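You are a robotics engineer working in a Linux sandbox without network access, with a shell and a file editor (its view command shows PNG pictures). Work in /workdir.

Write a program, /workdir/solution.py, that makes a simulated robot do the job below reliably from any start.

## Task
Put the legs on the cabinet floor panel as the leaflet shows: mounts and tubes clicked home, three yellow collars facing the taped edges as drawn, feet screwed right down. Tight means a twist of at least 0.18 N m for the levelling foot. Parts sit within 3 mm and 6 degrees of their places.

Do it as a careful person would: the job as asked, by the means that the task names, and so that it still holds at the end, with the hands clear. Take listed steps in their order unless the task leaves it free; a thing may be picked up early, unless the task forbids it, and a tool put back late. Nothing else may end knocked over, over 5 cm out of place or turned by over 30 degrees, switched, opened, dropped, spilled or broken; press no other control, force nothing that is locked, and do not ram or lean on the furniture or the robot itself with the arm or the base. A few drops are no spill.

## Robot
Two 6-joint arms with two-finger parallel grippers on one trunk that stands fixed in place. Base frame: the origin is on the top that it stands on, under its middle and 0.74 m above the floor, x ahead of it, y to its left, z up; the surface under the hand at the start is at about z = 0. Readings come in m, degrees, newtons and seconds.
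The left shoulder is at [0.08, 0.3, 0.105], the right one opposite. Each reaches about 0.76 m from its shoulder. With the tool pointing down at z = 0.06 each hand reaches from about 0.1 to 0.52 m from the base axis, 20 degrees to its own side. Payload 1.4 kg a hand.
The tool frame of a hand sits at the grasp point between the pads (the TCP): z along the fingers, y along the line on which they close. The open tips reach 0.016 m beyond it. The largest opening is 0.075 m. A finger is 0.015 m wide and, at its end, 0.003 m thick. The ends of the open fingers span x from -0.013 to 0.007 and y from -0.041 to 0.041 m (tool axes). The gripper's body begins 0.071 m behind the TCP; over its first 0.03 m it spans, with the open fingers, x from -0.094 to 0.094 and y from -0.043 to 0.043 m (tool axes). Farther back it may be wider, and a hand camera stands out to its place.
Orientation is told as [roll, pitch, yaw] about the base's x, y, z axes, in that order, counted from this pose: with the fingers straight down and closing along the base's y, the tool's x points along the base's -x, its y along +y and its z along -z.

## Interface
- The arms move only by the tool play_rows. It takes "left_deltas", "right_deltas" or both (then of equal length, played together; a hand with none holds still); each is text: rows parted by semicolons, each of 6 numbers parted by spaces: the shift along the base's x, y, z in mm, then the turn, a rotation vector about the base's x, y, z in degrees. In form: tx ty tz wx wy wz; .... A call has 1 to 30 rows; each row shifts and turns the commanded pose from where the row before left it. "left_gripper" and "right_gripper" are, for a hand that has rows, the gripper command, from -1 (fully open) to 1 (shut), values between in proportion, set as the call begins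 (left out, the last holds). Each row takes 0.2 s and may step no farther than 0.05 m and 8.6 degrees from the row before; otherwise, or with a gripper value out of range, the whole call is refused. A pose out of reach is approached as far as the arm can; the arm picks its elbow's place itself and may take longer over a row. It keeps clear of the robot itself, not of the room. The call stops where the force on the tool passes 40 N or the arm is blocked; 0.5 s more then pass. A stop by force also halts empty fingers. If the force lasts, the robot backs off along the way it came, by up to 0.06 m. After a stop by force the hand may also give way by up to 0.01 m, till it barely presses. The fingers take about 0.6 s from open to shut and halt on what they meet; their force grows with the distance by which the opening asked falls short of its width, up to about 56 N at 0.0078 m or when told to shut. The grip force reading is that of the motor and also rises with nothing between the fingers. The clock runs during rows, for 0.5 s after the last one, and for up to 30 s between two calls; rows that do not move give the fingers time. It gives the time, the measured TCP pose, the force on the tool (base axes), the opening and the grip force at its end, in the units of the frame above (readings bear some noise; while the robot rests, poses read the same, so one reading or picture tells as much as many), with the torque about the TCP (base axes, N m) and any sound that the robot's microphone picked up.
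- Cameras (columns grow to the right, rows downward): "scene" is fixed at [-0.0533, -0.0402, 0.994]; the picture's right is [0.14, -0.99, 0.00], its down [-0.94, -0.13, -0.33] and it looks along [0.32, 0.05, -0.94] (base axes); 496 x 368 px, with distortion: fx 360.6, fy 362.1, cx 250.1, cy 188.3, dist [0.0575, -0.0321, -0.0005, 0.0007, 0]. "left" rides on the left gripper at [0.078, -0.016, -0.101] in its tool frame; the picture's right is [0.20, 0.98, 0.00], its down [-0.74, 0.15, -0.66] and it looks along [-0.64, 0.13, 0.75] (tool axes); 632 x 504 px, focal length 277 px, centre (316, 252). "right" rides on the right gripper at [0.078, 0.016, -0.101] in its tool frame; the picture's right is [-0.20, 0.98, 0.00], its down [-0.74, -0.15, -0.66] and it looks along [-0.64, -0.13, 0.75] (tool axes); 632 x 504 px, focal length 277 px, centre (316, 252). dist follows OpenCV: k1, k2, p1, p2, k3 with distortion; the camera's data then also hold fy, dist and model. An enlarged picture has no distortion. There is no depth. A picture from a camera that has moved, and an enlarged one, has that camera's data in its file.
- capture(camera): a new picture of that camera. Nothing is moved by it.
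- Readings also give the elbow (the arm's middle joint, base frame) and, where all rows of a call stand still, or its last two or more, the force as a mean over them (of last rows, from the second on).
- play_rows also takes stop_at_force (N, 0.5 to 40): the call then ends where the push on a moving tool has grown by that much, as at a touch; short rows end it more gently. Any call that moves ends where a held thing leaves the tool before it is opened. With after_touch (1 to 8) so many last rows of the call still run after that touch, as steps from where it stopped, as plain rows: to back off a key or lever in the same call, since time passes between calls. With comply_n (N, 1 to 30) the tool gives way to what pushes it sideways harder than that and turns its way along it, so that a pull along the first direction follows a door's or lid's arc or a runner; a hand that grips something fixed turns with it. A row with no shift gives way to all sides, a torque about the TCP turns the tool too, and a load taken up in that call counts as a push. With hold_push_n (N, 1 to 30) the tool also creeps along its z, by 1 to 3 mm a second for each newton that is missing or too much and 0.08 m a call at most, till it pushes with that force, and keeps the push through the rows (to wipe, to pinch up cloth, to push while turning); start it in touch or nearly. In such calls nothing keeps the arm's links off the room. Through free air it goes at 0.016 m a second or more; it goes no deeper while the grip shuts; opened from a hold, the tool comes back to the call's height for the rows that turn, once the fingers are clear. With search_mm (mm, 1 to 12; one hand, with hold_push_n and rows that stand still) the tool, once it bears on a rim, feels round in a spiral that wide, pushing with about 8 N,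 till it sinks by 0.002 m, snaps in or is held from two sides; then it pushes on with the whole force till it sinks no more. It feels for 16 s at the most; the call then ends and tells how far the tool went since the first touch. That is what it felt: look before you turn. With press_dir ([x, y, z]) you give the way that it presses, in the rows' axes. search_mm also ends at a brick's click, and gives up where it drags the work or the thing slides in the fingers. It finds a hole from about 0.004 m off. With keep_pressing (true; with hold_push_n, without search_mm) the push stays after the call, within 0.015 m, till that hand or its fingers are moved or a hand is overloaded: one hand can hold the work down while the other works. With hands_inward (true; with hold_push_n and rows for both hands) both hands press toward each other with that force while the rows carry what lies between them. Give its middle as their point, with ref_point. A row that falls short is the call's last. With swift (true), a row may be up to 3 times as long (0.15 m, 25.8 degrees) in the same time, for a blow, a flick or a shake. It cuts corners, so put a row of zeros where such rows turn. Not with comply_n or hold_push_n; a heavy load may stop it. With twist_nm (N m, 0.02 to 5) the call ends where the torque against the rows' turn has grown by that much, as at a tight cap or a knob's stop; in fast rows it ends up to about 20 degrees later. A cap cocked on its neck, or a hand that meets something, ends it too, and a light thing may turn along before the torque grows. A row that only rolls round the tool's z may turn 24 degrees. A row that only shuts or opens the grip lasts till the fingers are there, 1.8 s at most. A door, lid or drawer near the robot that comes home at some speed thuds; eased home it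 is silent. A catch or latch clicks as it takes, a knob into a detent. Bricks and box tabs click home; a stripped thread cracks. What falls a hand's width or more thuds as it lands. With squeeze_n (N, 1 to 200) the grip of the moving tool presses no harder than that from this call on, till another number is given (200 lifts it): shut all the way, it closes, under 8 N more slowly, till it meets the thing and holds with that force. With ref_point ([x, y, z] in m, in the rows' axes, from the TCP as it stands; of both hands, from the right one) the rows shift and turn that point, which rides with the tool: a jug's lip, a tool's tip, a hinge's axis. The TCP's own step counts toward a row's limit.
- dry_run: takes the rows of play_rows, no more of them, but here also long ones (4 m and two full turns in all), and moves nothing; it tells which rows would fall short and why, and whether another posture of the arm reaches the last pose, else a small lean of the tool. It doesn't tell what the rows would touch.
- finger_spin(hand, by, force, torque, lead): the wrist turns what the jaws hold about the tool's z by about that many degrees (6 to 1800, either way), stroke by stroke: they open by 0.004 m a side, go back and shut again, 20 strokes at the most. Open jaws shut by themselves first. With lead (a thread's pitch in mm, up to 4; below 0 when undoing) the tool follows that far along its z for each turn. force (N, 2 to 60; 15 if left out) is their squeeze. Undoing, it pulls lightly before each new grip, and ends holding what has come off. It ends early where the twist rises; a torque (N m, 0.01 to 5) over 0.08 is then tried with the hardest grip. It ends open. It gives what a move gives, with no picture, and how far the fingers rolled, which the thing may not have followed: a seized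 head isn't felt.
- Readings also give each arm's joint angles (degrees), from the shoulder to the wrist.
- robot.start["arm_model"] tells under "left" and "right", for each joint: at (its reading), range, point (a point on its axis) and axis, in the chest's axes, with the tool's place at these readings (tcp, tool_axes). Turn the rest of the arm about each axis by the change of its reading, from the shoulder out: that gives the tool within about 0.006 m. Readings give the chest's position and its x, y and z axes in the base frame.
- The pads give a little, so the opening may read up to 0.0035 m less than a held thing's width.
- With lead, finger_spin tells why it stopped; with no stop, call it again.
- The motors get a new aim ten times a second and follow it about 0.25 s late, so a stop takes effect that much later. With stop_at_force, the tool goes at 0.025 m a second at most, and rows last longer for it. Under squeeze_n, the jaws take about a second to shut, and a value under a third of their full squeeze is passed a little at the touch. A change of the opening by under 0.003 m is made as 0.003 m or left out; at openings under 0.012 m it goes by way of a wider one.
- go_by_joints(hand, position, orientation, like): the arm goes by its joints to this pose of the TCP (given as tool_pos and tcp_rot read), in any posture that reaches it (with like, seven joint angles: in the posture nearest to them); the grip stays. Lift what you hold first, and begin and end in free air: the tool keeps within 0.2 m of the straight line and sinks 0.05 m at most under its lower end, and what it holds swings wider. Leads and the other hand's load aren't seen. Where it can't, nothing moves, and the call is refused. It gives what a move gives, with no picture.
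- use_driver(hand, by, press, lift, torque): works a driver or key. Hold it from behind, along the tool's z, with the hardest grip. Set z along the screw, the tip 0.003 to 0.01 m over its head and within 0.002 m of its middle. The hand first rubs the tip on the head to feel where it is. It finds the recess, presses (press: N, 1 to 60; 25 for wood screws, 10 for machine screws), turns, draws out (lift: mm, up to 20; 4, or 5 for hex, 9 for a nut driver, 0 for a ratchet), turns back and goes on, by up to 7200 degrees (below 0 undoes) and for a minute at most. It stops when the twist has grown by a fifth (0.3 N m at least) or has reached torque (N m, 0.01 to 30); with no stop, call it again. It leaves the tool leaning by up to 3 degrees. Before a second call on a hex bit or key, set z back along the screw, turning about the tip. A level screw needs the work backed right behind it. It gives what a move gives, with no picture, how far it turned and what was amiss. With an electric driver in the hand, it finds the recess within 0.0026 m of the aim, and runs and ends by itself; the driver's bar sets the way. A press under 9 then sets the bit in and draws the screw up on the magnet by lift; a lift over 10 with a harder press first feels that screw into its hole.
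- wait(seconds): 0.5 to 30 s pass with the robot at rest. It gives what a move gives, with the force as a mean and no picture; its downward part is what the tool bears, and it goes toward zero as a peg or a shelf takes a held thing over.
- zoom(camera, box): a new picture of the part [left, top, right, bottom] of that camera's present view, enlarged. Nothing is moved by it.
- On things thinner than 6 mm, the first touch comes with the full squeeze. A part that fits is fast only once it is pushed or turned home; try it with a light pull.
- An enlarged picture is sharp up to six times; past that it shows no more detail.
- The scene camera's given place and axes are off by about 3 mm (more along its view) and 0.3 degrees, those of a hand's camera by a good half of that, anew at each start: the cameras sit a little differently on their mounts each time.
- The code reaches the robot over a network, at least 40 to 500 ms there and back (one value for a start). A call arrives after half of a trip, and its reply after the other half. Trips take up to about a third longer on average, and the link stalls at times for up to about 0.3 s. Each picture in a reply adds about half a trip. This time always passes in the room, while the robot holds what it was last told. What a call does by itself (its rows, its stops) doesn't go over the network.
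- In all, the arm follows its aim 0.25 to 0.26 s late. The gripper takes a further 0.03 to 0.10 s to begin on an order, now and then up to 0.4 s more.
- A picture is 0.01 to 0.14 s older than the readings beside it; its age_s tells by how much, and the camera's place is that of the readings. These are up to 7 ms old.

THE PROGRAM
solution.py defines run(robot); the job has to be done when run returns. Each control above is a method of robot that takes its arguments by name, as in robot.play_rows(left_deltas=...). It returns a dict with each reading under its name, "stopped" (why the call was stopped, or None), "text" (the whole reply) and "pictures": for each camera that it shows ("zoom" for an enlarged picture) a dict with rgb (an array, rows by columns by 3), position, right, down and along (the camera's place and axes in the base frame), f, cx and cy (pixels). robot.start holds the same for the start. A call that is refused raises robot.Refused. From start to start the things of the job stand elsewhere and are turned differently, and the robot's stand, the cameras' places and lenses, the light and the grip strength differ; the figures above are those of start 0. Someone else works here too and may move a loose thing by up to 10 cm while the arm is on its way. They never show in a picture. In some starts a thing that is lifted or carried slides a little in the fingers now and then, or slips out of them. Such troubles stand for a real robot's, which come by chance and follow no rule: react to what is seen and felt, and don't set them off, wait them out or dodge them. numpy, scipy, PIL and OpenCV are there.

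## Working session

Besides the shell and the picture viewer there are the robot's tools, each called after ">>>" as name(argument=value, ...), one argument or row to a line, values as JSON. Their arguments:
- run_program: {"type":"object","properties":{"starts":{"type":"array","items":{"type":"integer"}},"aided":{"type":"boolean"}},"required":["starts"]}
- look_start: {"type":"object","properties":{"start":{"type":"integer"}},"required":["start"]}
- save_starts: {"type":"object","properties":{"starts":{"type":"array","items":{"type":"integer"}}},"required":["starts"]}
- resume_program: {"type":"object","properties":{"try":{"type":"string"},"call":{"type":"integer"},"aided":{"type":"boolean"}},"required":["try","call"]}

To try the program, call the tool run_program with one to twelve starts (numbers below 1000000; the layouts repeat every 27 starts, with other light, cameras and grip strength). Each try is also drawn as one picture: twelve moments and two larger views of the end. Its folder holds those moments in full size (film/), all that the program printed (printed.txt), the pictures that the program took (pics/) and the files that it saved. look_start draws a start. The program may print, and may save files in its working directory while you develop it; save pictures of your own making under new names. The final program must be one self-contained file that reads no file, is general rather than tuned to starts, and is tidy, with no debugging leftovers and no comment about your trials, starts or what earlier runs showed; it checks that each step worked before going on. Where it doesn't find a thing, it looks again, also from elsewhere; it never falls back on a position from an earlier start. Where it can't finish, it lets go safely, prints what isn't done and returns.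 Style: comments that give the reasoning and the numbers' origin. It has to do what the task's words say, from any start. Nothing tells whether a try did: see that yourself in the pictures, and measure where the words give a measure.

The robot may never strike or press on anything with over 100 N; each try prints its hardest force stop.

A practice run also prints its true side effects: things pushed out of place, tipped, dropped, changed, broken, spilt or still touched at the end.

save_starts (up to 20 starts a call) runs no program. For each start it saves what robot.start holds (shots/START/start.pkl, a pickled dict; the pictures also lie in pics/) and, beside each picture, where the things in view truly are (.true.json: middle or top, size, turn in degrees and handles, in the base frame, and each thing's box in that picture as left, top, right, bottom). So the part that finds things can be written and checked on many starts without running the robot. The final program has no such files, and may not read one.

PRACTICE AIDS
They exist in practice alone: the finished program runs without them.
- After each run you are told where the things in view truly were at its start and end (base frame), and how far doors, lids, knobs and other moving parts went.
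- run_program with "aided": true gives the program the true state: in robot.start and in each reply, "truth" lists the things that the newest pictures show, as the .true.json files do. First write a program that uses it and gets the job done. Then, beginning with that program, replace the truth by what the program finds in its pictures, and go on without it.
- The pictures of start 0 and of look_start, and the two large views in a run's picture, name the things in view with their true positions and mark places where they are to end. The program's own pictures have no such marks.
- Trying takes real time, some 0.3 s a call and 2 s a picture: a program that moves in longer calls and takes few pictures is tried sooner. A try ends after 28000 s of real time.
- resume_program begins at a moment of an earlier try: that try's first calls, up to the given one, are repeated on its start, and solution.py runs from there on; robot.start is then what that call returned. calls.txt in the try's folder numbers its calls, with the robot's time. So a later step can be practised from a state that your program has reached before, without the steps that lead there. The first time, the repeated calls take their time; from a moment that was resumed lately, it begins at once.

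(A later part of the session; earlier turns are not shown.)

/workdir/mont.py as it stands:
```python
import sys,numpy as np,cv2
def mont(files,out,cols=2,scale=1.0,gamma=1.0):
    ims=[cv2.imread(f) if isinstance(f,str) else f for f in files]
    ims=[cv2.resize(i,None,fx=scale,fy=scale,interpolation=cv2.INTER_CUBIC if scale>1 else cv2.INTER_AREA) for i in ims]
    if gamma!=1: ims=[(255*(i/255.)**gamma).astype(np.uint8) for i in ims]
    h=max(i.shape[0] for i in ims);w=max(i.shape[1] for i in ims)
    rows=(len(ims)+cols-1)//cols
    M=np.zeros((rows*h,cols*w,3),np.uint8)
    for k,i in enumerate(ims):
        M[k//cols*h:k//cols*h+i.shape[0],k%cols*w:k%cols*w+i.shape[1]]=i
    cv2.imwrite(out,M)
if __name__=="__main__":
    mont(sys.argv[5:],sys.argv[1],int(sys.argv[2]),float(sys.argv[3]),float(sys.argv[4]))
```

```bash
cd /workdir; cat > dev/a_geom.py <<'EOF'
import itertools

import cv2
import numpy as np
from scipy.optimize import least_squares
from scipy.spatial.transform import Rotation

UP = np.array([0.0, 0.0, 1.0])
TOOL_DOWN = np.diag([-1.0, 1.0, -1.0])    # tool axes at roll = pitch = yaw = 0


def rot(vector):
    """Rotation matrix of a rotation vector (radians)."""
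    return cv2.Rodrigues(np.asarray(vector, float))[0]


def rotvec(matrix):
    return Rotation.from_matrix(matrix).as_rotvec()


def about_z(degrees):
    return rot([0.0, 0.0, np.radians(degrees)])


def wrap(degrees, period=360.0):
    return (degrees + period / 2) % period - period / 2


def heading(vector):
    return np.degrees(np.arctan2(vector[1], vector[0]))


def norm(vector):
    return float(np.linalg.norm(vector))


class Pose:
    """A rigid frame: origin p and axes R (as columns)."""

    def __init__(self, p=(0, 0, 0), R=None):
        self.p = np.array(p, float)
        self.R = np.eye(3) if R is None else np.array(R, float)

    def __mul__(self, other):
        return Pose(self.p + self.R @ other.p, self.R @ other.R)

    def __call__(self, points):
        return np.asarray(points, float) @ self.R.T + self.p

    def inv(self):
        return Pose(-self.R.T @ self.p, self.R.T)

    def shifted(self, shift):
        return Pose(self.p + shift, self.R)

    def raised(self, height):
        return Pose(self.p + height * UP, self.R)

    def nudged(self, twist):
        """Shifted by twist[:3] and turned about its own origin by twist[3:], both in base axes."""
        return Pose(self.p + twist[:3], rot(twist[3:]) @ self.R)

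    def twist_to(self, other):
        return np.r_[other.p - self.p, rotvec(other.R @ self.R.T)]

    def turned_about(self, point, turn):
        return Pose(point + turn @ (self.p - point), turn @ self.R)

    @property
    def yaw(self):
        return heading(self.R[:, 0])

    @property
    def tilt(self):
        return np.degrees(np.arccos(np.clip(self.R[2, 2], -1, 1)))


def flat_pose(x, y, z, yaw=0.0):
    return Pose((x, y, z), about_z(yaw))


def tool_pose(point, azimuth, lean):
    """Fingers leaning from straight down toward the azimuth; the pads stay upright."""
    return Pose(point, about_z(azimuth) @ rot([0.0, -np.radians(lean), 0.0]) @ TOOL_DOWN)


class View:
    """A picture without distortion, with the camera's corrected pose (right, down, along)."""

    def __init__(self, picture, correct=lambda pose: pose):
        self.rgb = np.ascontiguousarray(picture["rgb"])
        self.f = float(picture["f"])
        self.centre = np.array([picture["cx"], picture["cy"]], float)
        axes = np.array([picture["right"], picture["down"], picture["along"]], float).T
        self.given = Pose(picture["position"], Rotation.from_matrix(axes).as_matrix())
        self.pose = correct(self.given)
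        self.size = np.array(self.rgb.shape[1::-1])

    def project(self, points, pose=None):
        pose = pose or self.pose
        local = (np.asarray(points, float) - pose.p) @ pose.R
        return local[..., :2] / np.maximum(local[..., 2:], 1e-3) * self.f + self.centre

    def rays(self, pixels):
        flat = (np.asarray(pixels, float) - self.centre) / self.f
        return np.concatenate([flat, np.ones(flat.shape[:-1] + (1,))], -1) @ self.pose.R.T

    def on_plane(self, pixels, z):
        rays = self.rays(pixels)
        return self.pose.p + rays * (z - self.pose.p[2]) / np.minimum(rays[..., 2:], -1e-3)

    def inside(self, pixels, border=2):
        return np.all((pixels > border) & (pixels < self.size - 1 - border), axis=-1)
EOF
cat > dev/b_kin.py <<'EOF'


JOINTS = [0, 1, 3, 4, 5, 6]    # the third of the seven readings is a joint that this arm lacks


class Kinematics:
    """The nominal arm of robot.start["arm_model"] and its errors, learnt from pictures."""

    # Errors: 6 joint offsets, 4 sags (rad per N m, joints 2 to 5), 6 backlashes, the arm's
    # stand (shift, tilt) and the camera's seat (shift, turn). Means and spreads are those of
    # hand-camera measurements of this arm; the seat's are the ones that the manual gives.
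    ERROR_MEAN = np.r_[np.zeros(6), np.radians([0.04, 0.08, 0.24, 0.28]),
                       np.radians([-0.13, -0.01, -0.01, 0, -0.06, -0.04]),
                       0, 0, 0, 0, np.radians(-0.9), 0, np.zeros(6)]
    ERROR_SPREAD = np.r_[np.radians([1.0, 0.7, 0.7, 2.0, 2.0, 3.0]), np.radians([0.03, 0.06, 0.08, 0.2]),
                         np.radians([0.03] * 6), 0.01, 0.01, 0.004, np.radians([0.4, 0.4, 0.6]),
                         [0.0017] * 3, np.radians([0.17] * 3)]

    def __init__(self, model, chest):
        self.q0 = np.radians(model["at"])[JOINTS]
        self.limits = np.radians(model["range"])[JOINTS]
        self.points = np.array(model["point"])[JOINTS] + chest
        self.axes = np.array(model["axis"])[JOINTS]
        self.axes /= np.linalg.norm(self.axes, axis=1)[:, None]
        axes = Rotation.from_matrix(np.array(model["tool_axes"]).T).as_matrix()
        self.home = Pose(np.array(model["tcp"]) + chest, axes)
        self.base = self.points[0]
        self.errors = self.ERROR_MEAN.copy()

    def forward(self, q):
        """The tool's pose, and each joint's axis and a point on it."""
        R, t = np.eye(3), np.zeros(3)
        axes, points = np.empty((6, 3)), np.empty((6, 3))
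        for i in range(6):
            axes[i], points[i] = R @ self.axes[i], R @ self.points[i] + t
            R = R @ rot(self.axes[i] * (q[i] - self.q0[i]))
            t = points[i] - R @ self.points[i]
        return Pose(R @ self.home.p + t, R @ self.home.R), axes, points

    def inverse(self, pose, q=None):
        """Joint angles for a pose as the motors read it (damped Newton steps), or None."""
        if q is None:
            q = self.q0.copy()
            q[0] = np.radians(heading(pose.p - self.base)) * self.axes[0, 2]
        q = q.copy()
        weight = np.array([1, 1, 1, 0.25, 0.25, 0.25])    # a radian counts as the wrist's length
        for _ in range(25):
            now, axes, points = self.forward(q)
            miss = now.twist_to(pose) * weight
            if np.abs(miss).max() < 2e-5:
                return q
            jacobian = np.vstack([np.cross(axes, now.p - points).T, axes.T]) * weight[:, None]
            step = np.linalg.solve(jacobian.T @ jacobian + 1e-5 * np.eye(6), jacobian.T @ miss)
            q += step * min(1.0, 0.6 / np.abs(step).max())
        return None

    def margin(self, q):
        """Degrees to the nearest joint limit."""
        if q is None:
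            return -np.inf
        return np.degrees(min((q - self.limits[:, 0]).min(), (self.limits[:, 1] - q).min()))

    def gravity_torques(self, q):
        """From rough link masses (kg); only the shape matters, the sag factors are fitted."""
        tool, axes, at = self.forward(q)
        centres = np.array([(at[1] + at[2]) / 2, (at[2] + at[3]) / 2, (at[3] + at[4]) / 2, at[5],
                            tool.p - 0.11 * tool.R[:, 2]])
        weights = 9.81 * np.array([1.4, 1.0, 0.45, 0.4, 0.6])
        torques = np.zeros(6)
        for i in range(1, 6):
            moment = weights[i - 1:] @ (centres[i - 1:] - at[i])
            torques[i] = axes[i, 1] * moment[0] - axes[i, 0] * moment[1]
        return torques

    def correction(self, q, direction, errors=None, torques=None):
        """The motion that takes the tool from where it is read to where it is."""
        e = self.errors if errors is None else errors
        torques = self.gravity_torques(q) if torques is None else torques
        bend = e[:6] + e[10:16] * direction
        bend[1:5] += e[6:10] * torques[1:5]
        stand = Pose().turned_about(self.base, rot(e[19:22])).shifted(e[16:19])
        return stand * self.forward(q + bend)[0] * self.forward(q)[0].inv()

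    def camera_seat(self, errors=None):
        e = self.errors if errors is None else errors
        return Pose(e[22:25], rot(e[25:28]))

    def solve(self, pose, q=None):
        """Joint readings at which the tool truly has this pose, or None."""
        q = self.inverse(pose, q)
        for _ in range(2):
            if q is not None:
                q = self.inverse(self.correction(q, 0.0).inv() * pose, q)
        return q

    def true_pose(self, q):
        return self.correction(q, 0.0) * self.forward(q)[0]

    def calibrate(self, shots):
        """Fit the errors to shots: (q, direction, given camera pose, seen pose, its weights)."""
        torques = [self.gravity_torques(shot[0]) for shot in shots]

        def misfit(x):
            e = self.ERROR_MEAN + x * self.ERROR_SPREAD
            seat = self.camera_seat(e)
            rows = [weights @ seen.twist_to(self.correction(q, direction, e, torque) * given * seat)
                    for (q, direction, given, seen, weights), torque in zip(shots, torques)]
            return np.concatenate(rows + [x])

        start = (self.errors - self.ERROR_MEAN) / self.ERROR_SPREAD
        fit = least_squares(misfit, start, loss="soft_l1", f_scale=2.0, max_nfev=6)
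        self.errors = self.ERROR_MEAN + fit.x * self.ERROR_SPREAD
        return np.sqrt((fit.fun[:6 * len(shots)].reshape(-1, 6) ** 2).mean(axis=1))
EOF
cat > dev/c_holes.py <<'EOF'


# The panel's frame lies in the middle of its top face; -x points to the FRONT tape and -y to
# the END tape. Sizes are measured in hand-camera pictures.
PANEL_TOP = 0.018
LEG_PLACES = np.array([[0.088, -0.092, 0], [0.088, 0.092, 0], [-0.088, -0.092, 0], [-0.088, 0.092, 0]])
PEG_PLACES = 0.016 * np.array([[1, 1, 0], [-1, 1, 0], [-1, -1, 0], [1, -1, 0]])
HOLES = (LEG_PLACES[:, None] + PEG_PLACES).reshape(-1, 3)
HOLE_RADIUS = 0.004


def dark_spots(view):
    """Middles (pixels) of the dark spots that have a hole's size if they lie on the panel."""
    grey = cv2.cvtColor(view.rgb, cv2.COLOR_RGB2GRAY).astype(np.float32)
    widest = int(2.6 * HOLE_RADIUS * view.f / (view.pose.p[2] - PANEL_TOP)) + 5
    paper = cv2.morphologyEx(cv2.GaussianBlur(grey, (0, 0), 1.0), cv2.MORPH_CLOSE, np.ones((widest | 1,) * 2))
    dark = (grey < 0.72 * paper) & (paper > 60)
    _, _, stats, middles = cv2.connectedComponentsWithStats(dark.astype(np.uint8))
    stats, middles = stats[1:], middles[1:]
    rays = view.rays(middles)
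    depth = (view.pose.p[2] - PANEL_TOP) / np.maximum(-rays[:, 2], 1e-3)
    area = np.pi * (HOLE_RADIUS * view.f / depth) ** 2 * np.maximum(-rays[:, 2], 1e-3)
    good = (stats[:, 4] > 0.5 * area) & (stats[:, 4] < 1.7 * area + 8) & (stats[:, 4] > 6)
    good &= (stats[:, 4] > 0.5 * stats[:, 2] * stats[:, 3]) & view.inside(middles, stats[:, 2:4].max(1)[:, None] / 2 + 1)
    return middles[good]


def match_holes(view, panel, reach):
    """The camera's pose from the panel's holes, which lie up to reach (m) from where expected.

    Returns the pose and the matrix that weighs a twist from it, or None."""
    spots, holes = dark_spots(view), panel(HOLES)
    if len(spots) < 7:
        return None
    ground = view.on_plane(spots, PANEL_TOP)
    best = (0.0, None)
    # Each pairing of a spot with a hole proposes a shift; the right one suits many other pairs.
    for turn in (-4, -2, 0, 2, 4):
        moved = Pose().turned_about(panel.p, about_z(turn))
        shifts = (holes[:, None] - moved(ground)).reshape(-1, 3)
        shifts = shifts[np.linalg.norm(shifts, axis=1) < reach]
        if len(shifts):
            votes = np.exp(-((shifts[:, None] - shifts) ** 2).sum(2) / 0.008 ** 2).sum(1)
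            if votes.max() > best[0]:
                best = (votes.max(), moved.shifted(shifts[votes.argmax()]) * view.pose)
    if best[1] is None:
        return None
    pose, loose = best[1], np.r_[[1 / 0.02] * 3, [1 / 0.06] * 3]
    for tolerance in (0.012, 0.008, 0.004, 0.002, 0.001):
        gaps = np.linalg.norm(view.project(holes, pose)[:, None] - spots, axis=2)
        hit = gaps.min(1) < tolerance * view.f / np.linalg.norm(holes - pose.p, axis=1)
        if hit.sum() < 7:
            return None
        targets, start = spots[gaps.argmin(1)[hit]], pose
        fit = least_squares(lambda x: np.r_[(view.project(holes[hit], start.nudged(x)) - targets).ravel(), 0.1 * loose * x],
                            np.zeros(6), loss="soft_l1")
        pose = start.nudged(fit.x)
    if np.sqrt(np.mean(fit.fun[:-6] ** 2)) > 0.4 or hit.reshape(4, 4).any(1).sum() < 3:
        return None
    # Spots are found to 0.15 px; what the arm's model can't explain is 0.35 mm and 0.08 degrees.
    covariance = np.linalg.inv(fit.jac.T @ fit.jac) * 0.15 ** 2 + np.diag([0.00035] * 3 + [0.0014] * 3) ** 2
    return pose, np.linalg.cholesky(np.linalg.inv(covariance)).T
EOF
cat > t6.py <<'EOF'
import pickle,time
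for f in ('a_geom','b_kin','c_holes'): exec(open(f'dev/{f}.py').read())
np.set_printoptions(precision=2,suppress=True,linewidth=170)
for s in (0,3,6):
    D=pickle.load(open(f'runs/004_start{s}/cal.pkl','rb')); st=D['start']
    T=[t for t in st['truth'] if 'panel' in t['name']][0]
    panel=flat_pose(T['centre'][0]+.005,T['centre'][1]-.006,.018,T['yaw']+90)
    for h in('left','right'):
        kin=Kinematics(st['arm_model'][h],np.array(st['chest position'])); shots=[];prev=None;t=time.time()
        for L in D['log']:
            if L['h']!=h: continue
            q=np.radians(L['r'][h+'_joint angles'])[JOINTS]; d=np.sign(q-prev) if prev is not None else 0*q; prev=q
            v=View(L['pic'],lambda p:kin.correction(q,d)*p*kin.camera_seat())
            m=match_holes(v,panel,0.05)
            if m: shots.append((q,d,v.given,*m))
        t1=time.time(); tr=shots[::4]; r=kin.calibrate(tr); t2=time.time()
        E=np.array([seen.twist_to(kin.correction(q,d)*g*kin.camera_seat()) for q,d,g,seen,w in shots])
        print(s,h,len(shots),len(tr),round(t1-t,1),round(t2-t1,1),r,np.sqrt(np.median(E**2,0))*1.48*([1000]*3+[57]*3),kin.errors[22:25]*1000)
        kin.calibrate(shots); print(kin.errors[22:25]*1000)
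EOF
python3 t6.py
```

```text
0 left 33 9 0.5 0.4 [1.21 0.84 1.08 1.02 0.84 0.71 0.79 1.07 1.33] [1.61 0.63 0.53 0.08 0.06 0.08] [0.07 0.55 0.75]
[0.73 0.74 1.39]
0 right 35 9 0.5 0.3 [1.02 0.47 1.35 0.92 1.   0.71 0.87 0.42 0.48] [0.33 0.48 0.82 0.13 0.09 0.07] [ 0.31  0.17 -0.39]
[ 0.38  1.01 -0.17]
3 left 29 8 0.4 0.3 [2.14 0.89 1.35 2.26 1.89 3.   2.6  2.87] [0.66 1.12 1.08 0.22 0.17 0.23] [-0.07  0.05 -0.2 ]
[-0.39  0.75 -1.13]
3 right 34 9 0.5 0.3 [0.63 0.7  1.17 1.46 0.86 0.93 0.66 1.22 1.13] [0.45 0.54 0.42 0.11 0.06 0.09] [-0.56 -0.14 -0.57]
[-0.96  0.51 -1.79]
6 left 30 8 0.5 0.3 [0.46 0.97 0.64 0.61 0.37 1.06 0.86 0.93] [0.66 0.32 0.38 0.07 0.07 0.09] [ 1.38  0.62 -1.02]
[ 1.18  0.76 -0.85]
6 right 35 9 0.5 0.3 [0.77 0.36 0.51 0.85 1.57 0.42 0.97 1.04 0.69] [0.85 0.66 0.47 0.07 0.11 0.09] [0.31 0.64 1.46]
[1.13 0.53 2.66]
```

```bash
cd /workdir; cat > dev/x_arm.py <<'EOF'


import pickle
LOG=open('log.txt','w')
np.set_printoptions(precision=2,suppress=True,linewidth=170)
def log(*a): print(*a,file=LOG,flush=True)
SAVED=[]
def save(name,view,**k):
    SAVED.append(dict(name=name,rgb=view.rgb,f=view.f,cx=view.centre[0],cy=view.centre[1],p=view.pose.p,R=view.pose.R,**k))
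def dump(): pickle.dump(SAVED,open('views.pkl','wb'))
class Arm:
    def __init__(self,robot,side,model=None):
        self.robot,self.side=robot,side
        self.kin=Kinematics(model or robot.start['arm_model'][side],np.array(robot.start['chest position']))
        self.direction=np.zeros(6); self.q=None; self.note(robot.start); self.shots=[]
    def note(self,r):
        self.r=r
        q=np.radians(r[self.side+'_joint angles'])[JOINTS]
        if self.q is not None: self.direction=np.clip(self.direction+(q-self.q)/np.radians(0.15),-1,1)
        self.q=q
        self.read=Pose(r[self.side+'_tool_pos'],Rotation.from_euler('xyz',r[self.side+'_tcp_rot'],degrees=True).as_matrix()@TOOL_DOWN)
        self.fix=self.kin.correction(q,self.direction); self.pose=self.fix*self.read
        self.force=np.array(r[self.side+'_contact_force']); self.torque=np.array(r[self.side+'_ft_torque']); self.gap=r[self.side+'_finger_gap']
        for k in r:
            if k=='stopped' and r[k] or not(k.startswith(('left_','right_','chest')) or k in('stopped','text','time','pictures','truth','arm_model') or 'joints allow' in k): log('   !',k,':',r[k])
        return r
    def play(self,rows,grip=None,**k):
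        for i in range(0,len(rows),30):
            a={self.side+'_deltas':';'.join(' '.join('%.3f'%v for v in r) for r in rows[i:i+30])}
            if grip is not None: a[self.side+'_gripper']=grip
            self.note(self.robot.play_rows(**a,**k))
            if self.r['stopped']: break
        return self.r
    def rows(self,reads):
        out=[];a=self.read
        for b in reads:
            t=a.twist_to(b); n=int(max(np.ceil(norm(t[:3])/.045),np.ceil(norm(t[3:])/.14),1)); out+=[np.r_[1000*t[:3],np.degrees(t[3:])]/n]*n; a=b
        return out
    def goj(self,pose,**k):
        q1=self.kin.solve(pose); assert self.kin.margin(q1)>0,(pose.p,np.degrees(q1))
        q0=self.kin.inverse(self.read,self.q); t=self.pose.twist_to(pose)
        n=int(np.ceil(max(norm(t[:3])/.025,np.degrees(np.abs(q1-q0)).max()/5,np.degrees(norm(t[3:]))/6,1)))
        return self.play(self.rows([self.kin.forward(q0+(q1-q0)*i/n)[0] for i in range(1,n+1)])+[np.zeros(6)],**k)
    def go(self,pose,step=0.015,**k):
        t=self.pose.twist_to(pose); n=int(np.ceil(max(norm(t[:3])/step,np.degrees(norm(t[3:]))/6,1)))
        reads=[];q=self.q
        for i in range(1,n+1):
            P=self.pose.nudged(t*i/n); q=self.kin.solve(P,q); reads.append(self.kin.correction(q,self.direction).inv()*P)
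        return self.play(self.rows(reads)+[np.zeros(6)],**k)
    def settle(self,pose,tol=0.0008,n=5):
        for i in range(n):
            t=self.pose.twist_to(pose)
            if norm(t[:3])<tol and norm(t[3:])<0.008: break
            self.go(pose)
        t=self.pose.twist_to(pose); log('   settle',i,t*([1000]*3+[57]*3))
    def look(self,box=None):
        p=self.robot.capture(camera=self.side)['pictures'][self.side] if box is None else self.robot.zoom(camera=self.side,box=[int(b) for b in box])['pictures']['zoom']
        return View(p,lambda g:self.fix*g*self.kin.camera_seat())
    def state(self,tag=''):
        R=self.pose.R
        log(tag,'t',self.r['time'],'p',self.pose.p*1000,'az/lean/roll',np.array([heading(R[:,1])-90,np.degrees(np.arcsin(-R[2,0]))*-1,np.degrees(np.arcsin(R[2,1]))]),'F',self.force,'T',self.torque,'gap',self.gap,self.r[self.side+'_gripper_force'])
    def azimuth(self,p): return heading(np.asarray(p)-self.kin.base)
    def calibrate(self,panel):
        b=self.kin.base; az0=self.azimuth(panel.p); u=about_z(az0)[:,0]; w=about_z(az0)[:,1]
        for back,side,z,daz,lean in [(.06,0,.2,0,16),(.08,.06,.17,-35,10),(.02,.09,.19,-55,25),(.0,0,.22,0,25),(.03,-.09,.19,55,25),(.08,-.06,.17,35,10),(.1,0,.15,0,5),(.05,0,.15,0,30)]:
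            p=panel.p-u*back+w*side; p[2]=z
            for extra in range(0,40,3):
                P=tool_pose(p,az0+daz,lean+extra)
                if self.kin.margin(self.kin.solve(P))>4: break
            self.goj(P); v=self.look(); m=match_holes(v,panel,0.05)
            if m: self.shots.append((self.q,self.direction,v.given,*m))
            if len(self.shots) in(1,) and m: self.kin.calibrate(self.shots); self.note(self.r)
        log('cal',self.side,self.kin.calibrate(self.shots),self.kin.errors[22:25]*1000); self.note(self.r)
    def park(self):
        s=1 if self.side=='left' else -1
        self.goj(tool_pose((.27,s*.36,.24),s*15,20))
def truth(robot,name): return [t for t in robot.start['truth'] if name in t['name']]
def true_panel(robot):
    T=truth(robot,'panel')[0]; return flat_pose(*T['centre'][:2],.018,T['yaw']+90)
def setup(robot):
    panel=true_panel(robot); L,R=Arm(robot,'left'),Arm(robot,'right')
    for a in (L,R):
        a.go(tool_pose(a.pose.p+[-.03,0,.06],0,15)); a.park()
    for a in (L,R):
        a.calibrate(panel); a.park()
    return panel,L,R
def zoom_at(a,point,size):
    v=a.look(); u=v.project(point); d=(np.array(point)-v.pose.p)@v.pose.R[:,2]; hw=size/2*v.f/d
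    b=np.r_[u-[hw*1.254,hw],u+[hw*1.254,hw]]; b=np.clip(b,0,[632,504,632,504])
    return v,a.look(b)
EOF
cat > dev/e1.py <<'EOF'
def run(robot):
    panel,L,R=setup(robot)
    for a,name,k,zs in ((L,'mount',2,0.018),(L,'collar',0,.012),(R,'tube',1,.052),(R,'foot',2,.02)):
        T=truth(robot,name)[k]; c=np.array(T['centre']); az=a.azimuth(c)
        for j,(lean,dist,daz) in enumerate([(-8,.2,0),(10,.19,0),(27,.24,0),(15,.2,45)]):
            P=tool_pose(c,az+daz,lean); P=P.shifted(P.R@np.array([.93,0,-.37])*(dist-.1)+[0,0,0.02])
            P.p[2]=max(P.p[2],{'tube':.135,'foot':.075}.get(name,.065))
            if a.kin.margin(a.kin.solve(P))<1 or norm((P.p-a.kin.base)[:2])<.17: log('skip',name,j); continue
            a.goj(P); v,z=zoom_at(a,c,.15 if name=='tube' else .085); save(f'{name}{j}',z,T=T)
        a.goj(tool_pose(a.pose.p*[1,1,0]+[0,0,.18],az,15))
    L.goj(tool_pose((.3,.08,.13),0,0)); 
    R.goj(tool_pose((.3,-.1,.17),90,40)); save('grip0',R.look(),tool=(L.pose.p,L.pose.R))
    L.goj(tool_pose((.3,.08,.13),-90,0)); save('grip1',R.look(),tool=(L.pose.p,L.pose.R))
    L.goj(tool_pose((.3,.08,.13),60,0)); save('grip2',R.look(),tool=(L.pose.p,L.pose.R))
    dump()
EOF
cat > bx.sh <<'EOF'
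cat dev/a_geom.py dev/b_kin.py dev/c_holes.py dev/x_arm.py "$@" > solution.py
EOF
sh bx.sh dev/e1.py
```

```text
(no output)
```

>>> run_program(
  starts=[0],
  aided=true,
)

```text
start 0: the program ran to its end; ended at 123 s after 85 calls; force stops 0; side effects: none; picture: runs/005_start0/film.png
truly, at the start (base frame, m): cabinet floor panel middle [0.29, 0.059, 0.009], turned -91.0 degrees; plinth collar middle [0.395, 0.244, 0.012], turned -62.0 degrees; plinth collar middle [0.449, 0.342, 0.012], turned -95.0 degrees; plinth collar middle [0.487, 0.123, 0.012], turned -31.0 degrees; leg mount middle [0.197, 0.241, 0.018], turned -85.0 degrees; leg tube middle [0.374, -0.122, 0.052], turned -87.0 degrees; levelling foot middle [0.104, -0.063, 0.021], turned -75.0 degrees; leg mount middle [0.163, 0.356, 0.018], turned -104.0 degrees; leg tube middle [0.382, -0.211, 0.052], turned -77.0 degrees; levelling foot middle [0.182, -0.191, 0.021], turned -87.0 degrees; leg mount middle [0.292, 0.246, 0.018], turned -81.0 degrees; leg tube middle [0.502, -0.155, 0.052], turned -104.0 degrees; levelling foot middle [0.278, -0.144, 0.021], turned -61.0 degrees; leg mount middle [0.286, 0.344, 0.018], turned -104.0 degrees; leg tube middle [0.485, -0.247, 0.052], turned -69.0 degrees; levelling foot middle [0.297, -0.257, 0.021], turned -83.0 degrees
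truly, at the end (base frame, m): cabinet floor panel middle [0.29, 0.059, 0.009], turned -91.0 degrees; plinth collar middle [0.395, 0.244, 0.012], turned -62.0 degrees; plinth collar middle [0.449, 0.342, 0.012], turned -95.0 degrees; plinth collar middle [0.487, 0.123, 0.012], turned -31.0 degrees; leg mount middle [0.197, 0.241, 0.018], turned -85.0 degrees; leg tube middle [0.374, -0.122, 0.052], turned -87.0 degrees; levelling foot middle [0.104, -0.063, 0.021], turned -75.0 degrees; leg mount middle [0.163, 0.356, 0.018], turned -104.0 degrees; leg tube middle [0.382, -0.211, 0.052], turned -77.0 degrees; levelling foot middle [0.182, -0.191, 0.021], turned -87.0 degrees; leg mount middle [0.292, 0.246, 0.018], turned -81.0 degrees; leg tube middle [0.502, -0.155, 0.052], turned -104.0 degrees; levelling foot middle [0.278, -0.144, 0.021], turned -61.0 degrees; leg mount middle [0.286, 0.344, 0.018], turned -104.0 degrees; levelling foot middle [0.297, -0.257, 0.021], turned -83.0 degrees; purple oven breaker middle [0.345, -0.316, 0.037], turned -90.0 degrees
```

```bash
cd /workdir; D=$(ls -d runs/* | tail -1); cat $D/log.txt; cat > lv.py <<'EOF'
import pickle,glob,sys
for f in ('a_geom','b_kin','c_holes'): exec(open(f'/workdir/dev/{f}.py').read())
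from mont import mont
np.set_printoptions(precision=2,suppress=True,linewidth=170)
def load(d=None):
    d=d or sorted(glob.glob('/workdir/runs/*'))[-1]
    out={}
    for s in pickle.load(open(d+'/views.pkl','rb')):
        v=View(dict(rgb=s['rgb'],f=s['f'],cx=s['cx'],cy=s['cy'],position=s['p'],right=s['R'][:,0],down=s['R'][:,1],along=s['R'][:,2])); v.meta=s; out[s['name']]=v
    return out
def bgr(v,gamma=0.55,flip=False,name=True):
    im=(255*(v.rgb[:,:,::-1]/255.)**gamma).astype(np.uint8).copy()
    if flip: im=im[::-1,::-1].copy()
    if name: cv2.putText(im,v.meta['name'],(5,22),0,.7,(0,0,255),2)
    return im
if __name__=="__main__":
    V=load(); pre=tuple(sys.argv[3:]) or ('',)
    mont([bgr(v,flip=True) for n,v in V.items() if n.startswith(pre)],'v/a.png',int(sys.argv[1]),float(sys.argv[2]))
EOF
python3 lv.py 4 0.7 mount collar tube foot
```

```text
cal left [0.54 0.14 0.56 0.54 0.55 0.37 0.63] [0.5  0.89 1.  ]
cal right [0.5  0.3  0.27 0.58 0.66 0.49 0.32] [ 0.5   0.62 -0.02]
skip mount 0
skip mount 1
skip mount 2
   ! left hand out of reach, approached as far as the arm can : row 6 (row 6: the arm would meet the robot's body; short by 0.006 m and 2.0 degrees)
skip foot 2
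```

View /workdir/v/a.png

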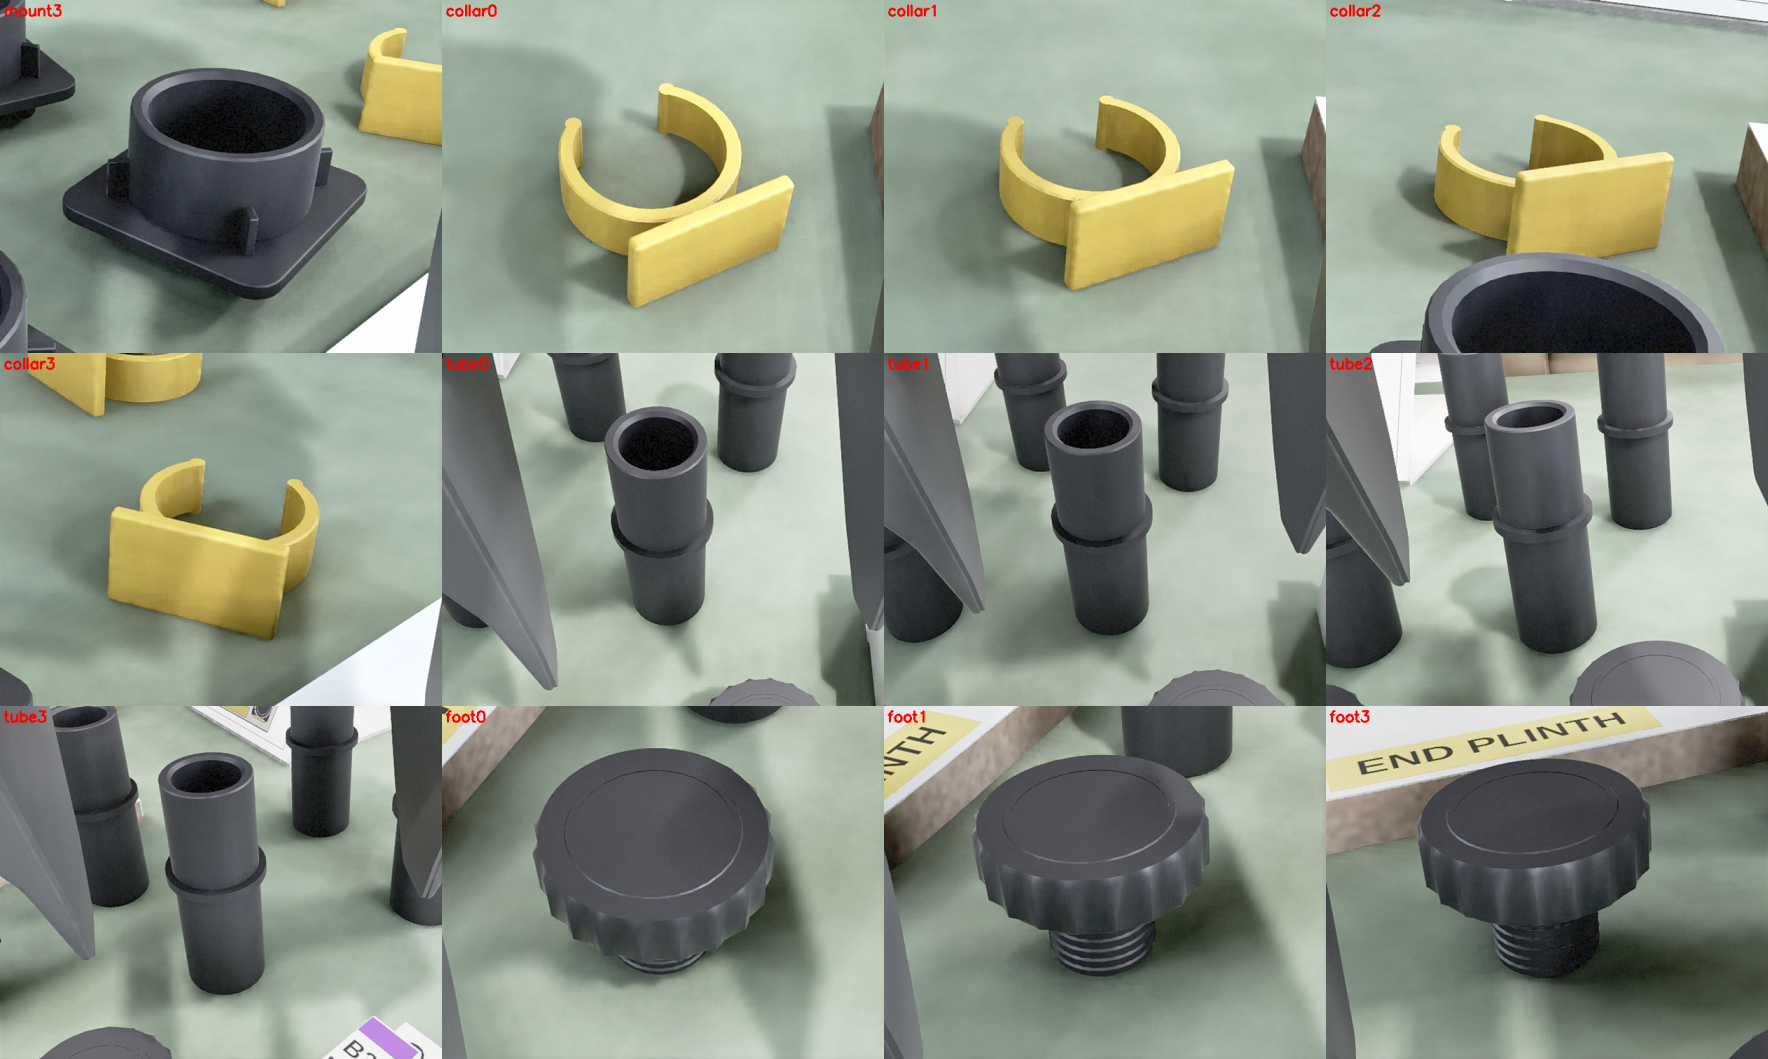

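```bash
cd /workdir; cat > t7.py <<'EOF'
exec(open('lv.py').read().split('if __name__')[0])
V=load('runs/005_start0')
def circ(r,z,a0=0,a1=360,c=(0,0)): a=np.radians(np.linspace(a0,a1,60)); return np.c_[c[0]+r*np.cos(a),c[1]+r*np.sin(a),0*a+z]/1000
def box(x0,x1,y0,y1,z): return np.array([[x0,y0,z],[x1,y0,z],[x1,y1,z],[x0,y1,z],[x0,y0,z]])/1000
def draw(v,P,curves,sc=1.4):
    im=cv2.resize(bgr(v,name=False),None,fx=sc,fy=sc,interpolation=cv2.INTER_CUBIC)
    for c in curves: cv2.polylines(im,[(((v.project(P(c))+.5)*sc-.5)*16).astype(np.int32)],False,(0,0,255),1,cv2.LINE_AA,4)
    return im[::-1,::-1]
ims=[]
for n in ('grip0','grip1','grip2'):
    v=V[n];P=Pose(*v.meta['tool'])
    C=[box(-13,7,37.5,41,16),box(-13,7,-37.5,-41,16),box(-94,94,-43,43,-71),box(-94,94,-43,43,-101),circ(15,-101,c=(78,-16))]
    for z in (0,-20,-40): C+=[box(-20,20,37.5,57.5,z),box(-20,20,-37.5,-57.5,z)]
    ims.append(draw(v,P,C,1.0))
mont(ims,'v/a.png',3)
EOF
python3 t7.py
```

```text
(no output)
```

View /workdir/v/a.png

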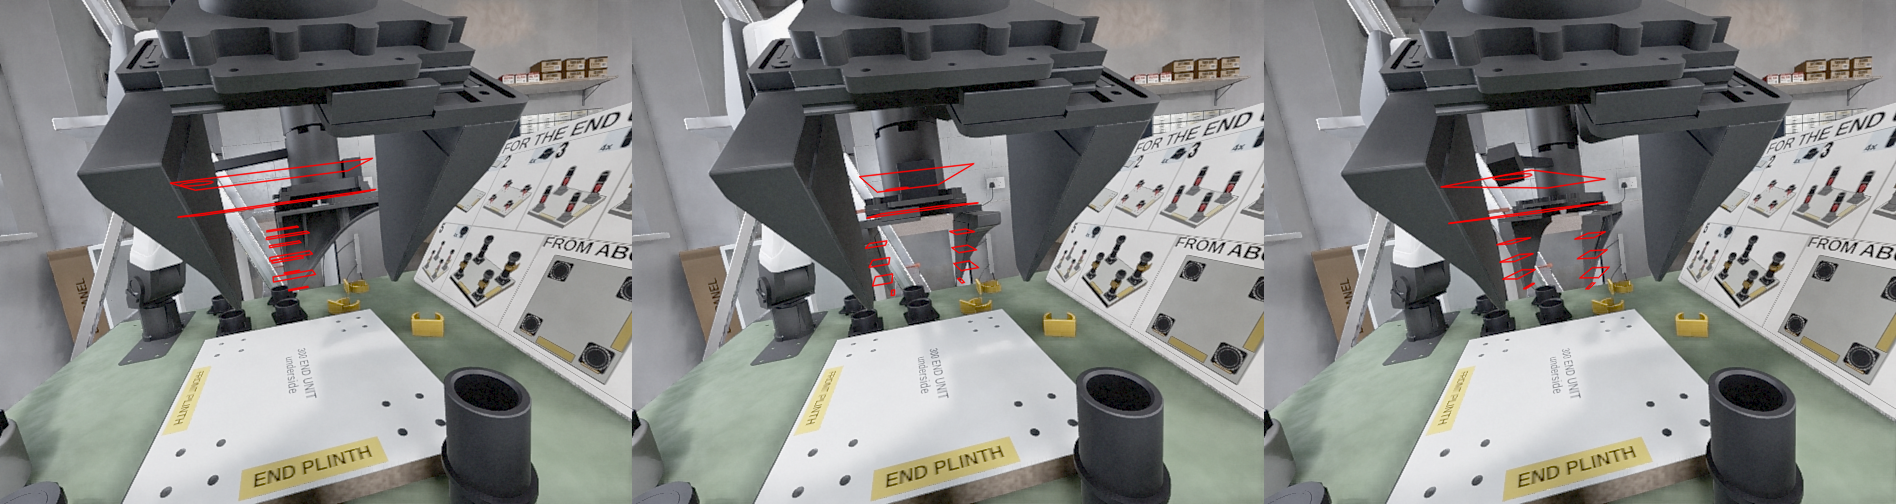

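```bash
cd /workdir; cat >> dev/x_arm.py <<'EOF'
def G(gap): return 1-gap/0.0375
def reachable(a,p,az,lean,m=3):
    for e in range(0,60,2):
        P=tool_pose(p,az,lean+e)
        if a.kin.margin(a.kin.solve(P))>m: return P
def over(a,P,az,lean,z=.17):
    a.goj(reachable(a,(P.p[0],P.p[1],z),az,lean))
def pick(a,p,az,lean,gap,up=.05,z=.17,squeeze=200):
    P=tool_pose(p,az,lean); over(a,P,az,lean,z); a.goj(P.raised(up),grip=G(gap)); a.settle(P.raised(.02),.0015); a.go(P,step=.008); a.settle(P,.001)
    a.state('at'); a.play([np.zeros(6)],grip=1,squeeze_n=squeeze); a.state('shut'); held=a.pose
    a.go(P.raised(up)); a.state('up'); return held
def scene_zoom(robot,point,size):
    s=robot.start['pictures']['scene']; v=View(s); u=v.project(point); hw=size/2*v.f/((np.array(point)-v.pose.p)@v.pose.R[:,2]); hw=max(hw,31)
    b=np.clip(np.r_[u-[hw*1.35,hw],u+[hw*1.35,hw]],0,[496,368,496,368])
    return View(robot.zoom(camera='scene',box=[int(x) for x in b])['pictures']['zoom'])
def tr(a,name):
    for t in a.r.get('truth',[]):
        if name in t['name']: log('      ',t['name'],t['centre'],t['yaw'],t['tilt'])
EOF
cat > dev/e2.py <<'EOF'
def run(robot):
    panel,L,R=setup(robot)
    L.goj(tool_pose((.3,.1,.11),0,0)); 
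    R.goj(tool_pose((.3,-.1,.17),90,40))
    for az in (0,-90,60):
        L.goj(tool_pose((.3,.1,.11),az,0)); save(f'grip{az}',zoom_at(R,L.pose.p+[0,0,.06],.2)[1],tool=(L.pose.p,L.pose.R))
    R.park()
    for k,leg,lean,daz in ((2,3,0,0),(3,0,16,0)):
        T=truth(robot,'mount')[k]; c=np.array(T['centre']); az=wrap(T['yaw'],90)
        held=pick(L,(c[0],c[1],.035),az,lean,.062)
        save(f'held{k}',L.look())
        tgt=panel(LEG_PLACES[leg]); az2=panel.yaw
        part=flat_pose(c[0],c[1],0,az); rel=part.inv()*held
        P=flat_pose(*tgt,az2)*rel
        over(L,P,az2,lean,.12); L.goj(P.raised(.03)); L.settle(P.raised(.008)); v=L.look(); save(f'above{k}',v); save(f'abovez{k}',L.look([200,90,430,275]))
        L.settle(P.raised(.003)); L.state('ready')
        for i in range(22):
            L.play([[0,0,-1.5,0,0,0]]); L.state(f'{i}')
            if L.force[2]>30 or L.r['stopped']: break
        save(f'down{k}',L.look([200,90,430,275]))
        L.play([np.zeros(6)]*10,hold_push_n=30,press_dir=[0,0,-1]); L.state('push')
        L.play([np.zeros(6)],grip=G(.062)); L.state('open'); L.play([[0,0,20,0,0,0]]*3); save(f'after{k}',L.look())
    dump()
EOF
sh bx.sh dev/e2.py
```

```text
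(no output)
```

>>> run_program(
  starts=[0],
  aided=true,
)

```text
start 0: the program ran to its end; ended at 189 s after 149 calls; force stops 1, the hardest at 40 N; side effects: none; picture: runs/006_start0/film.png
truly, at the start (base frame, m): cabinet floor panel middle [0.29, 0.059, 0.009], turned -91.0 degrees; plinth collar middle [0.395, 0.244, 0.012], turned -62.0 degrees; plinth collar middle [0.449, 0.342, 0.012], turned -95.0 degrees; plinth collar middle [0.487, 0.123, 0.012], turned -31.0 degrees; leg mount middle [0.197, 0.241, 0.018], turned -85.0 degrees; leg tube middle [0.374, -0.122, 0.052], turned -87.0 degrees; levelling foot middle [0.104, -0.063, 0.021], turned -75.0 degrees; leg mount middle [0.163, 0.356, 0.018], turned -104.0 degrees; leg tube middle [0.382, -0.211, 0.052], turned -77.0 degrees; levelling foot middle [0.182, -0.191, 0.021], turned -87.0 degrees; leg mount middle [0.292, 0.246, 0.018], turned -81.0 degrees; leg tube middle [0.502, -0.155, 0.052], turned -104.0 degrees; levelling foot middle [0.278, -0.144, 0.021], turned -61.0 degrees; leg mount middle [0.286, 0.344, 0.018], turned -104.0 degrees; leg tube middle [0.485, -0.247, 0.052], turned -69.0 degrees; levelling foot middle [0.297, -0.257, 0.021], turned -83.0 degrees
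truly, at the end (base frame, m): cabinet floor panel middle [0.29, 0.059, 0.009], turned -91.0 degrees; plinth collar middle [0.449, 0.342, 0.012], turned -95.0 degrees; plinth collar middle [0.487, 0.123, 0.012], turned -31.0 degrees; leg mount middle [0.197, 0.241, 0.018], turned -85.0 degrees; leg tube middle [0.374, -0.122, 0.052], turned -87.0 degrees; levelling foot middle [0.104, -0.063, 0.021], turned -75.0 degrees; leg mount middle [0.163, 0.356, 0.018], turned -104.0 degrees; leg tube middle [0.382, -0.211, 0.052], turned -77.0 degrees; levelling foot middle [0.182, -0.191, 0.021], turned -87.0 degrees; leg mount middle [0.204, 0.152, 0.027], turned -91.0 degrees; leg tube middle [0.502, -0.155, 0.052], turned -104.0 degrees; levelling foot middle [0.278, -0.144, 0.021], turned -61.0 degrees; leg mount middle [0.377, -0.035, 0.028], turned -91.0 degrees; leg tube middle [0.485, -0.247, 0.052], turned -69.0 degrees; levelling foot middle [0.297, -0.257, 0.021], turned -83.0 degrees; pink fridge breaker middle [0.345, -0.365, 0.037], turned -90.0 degrees
```

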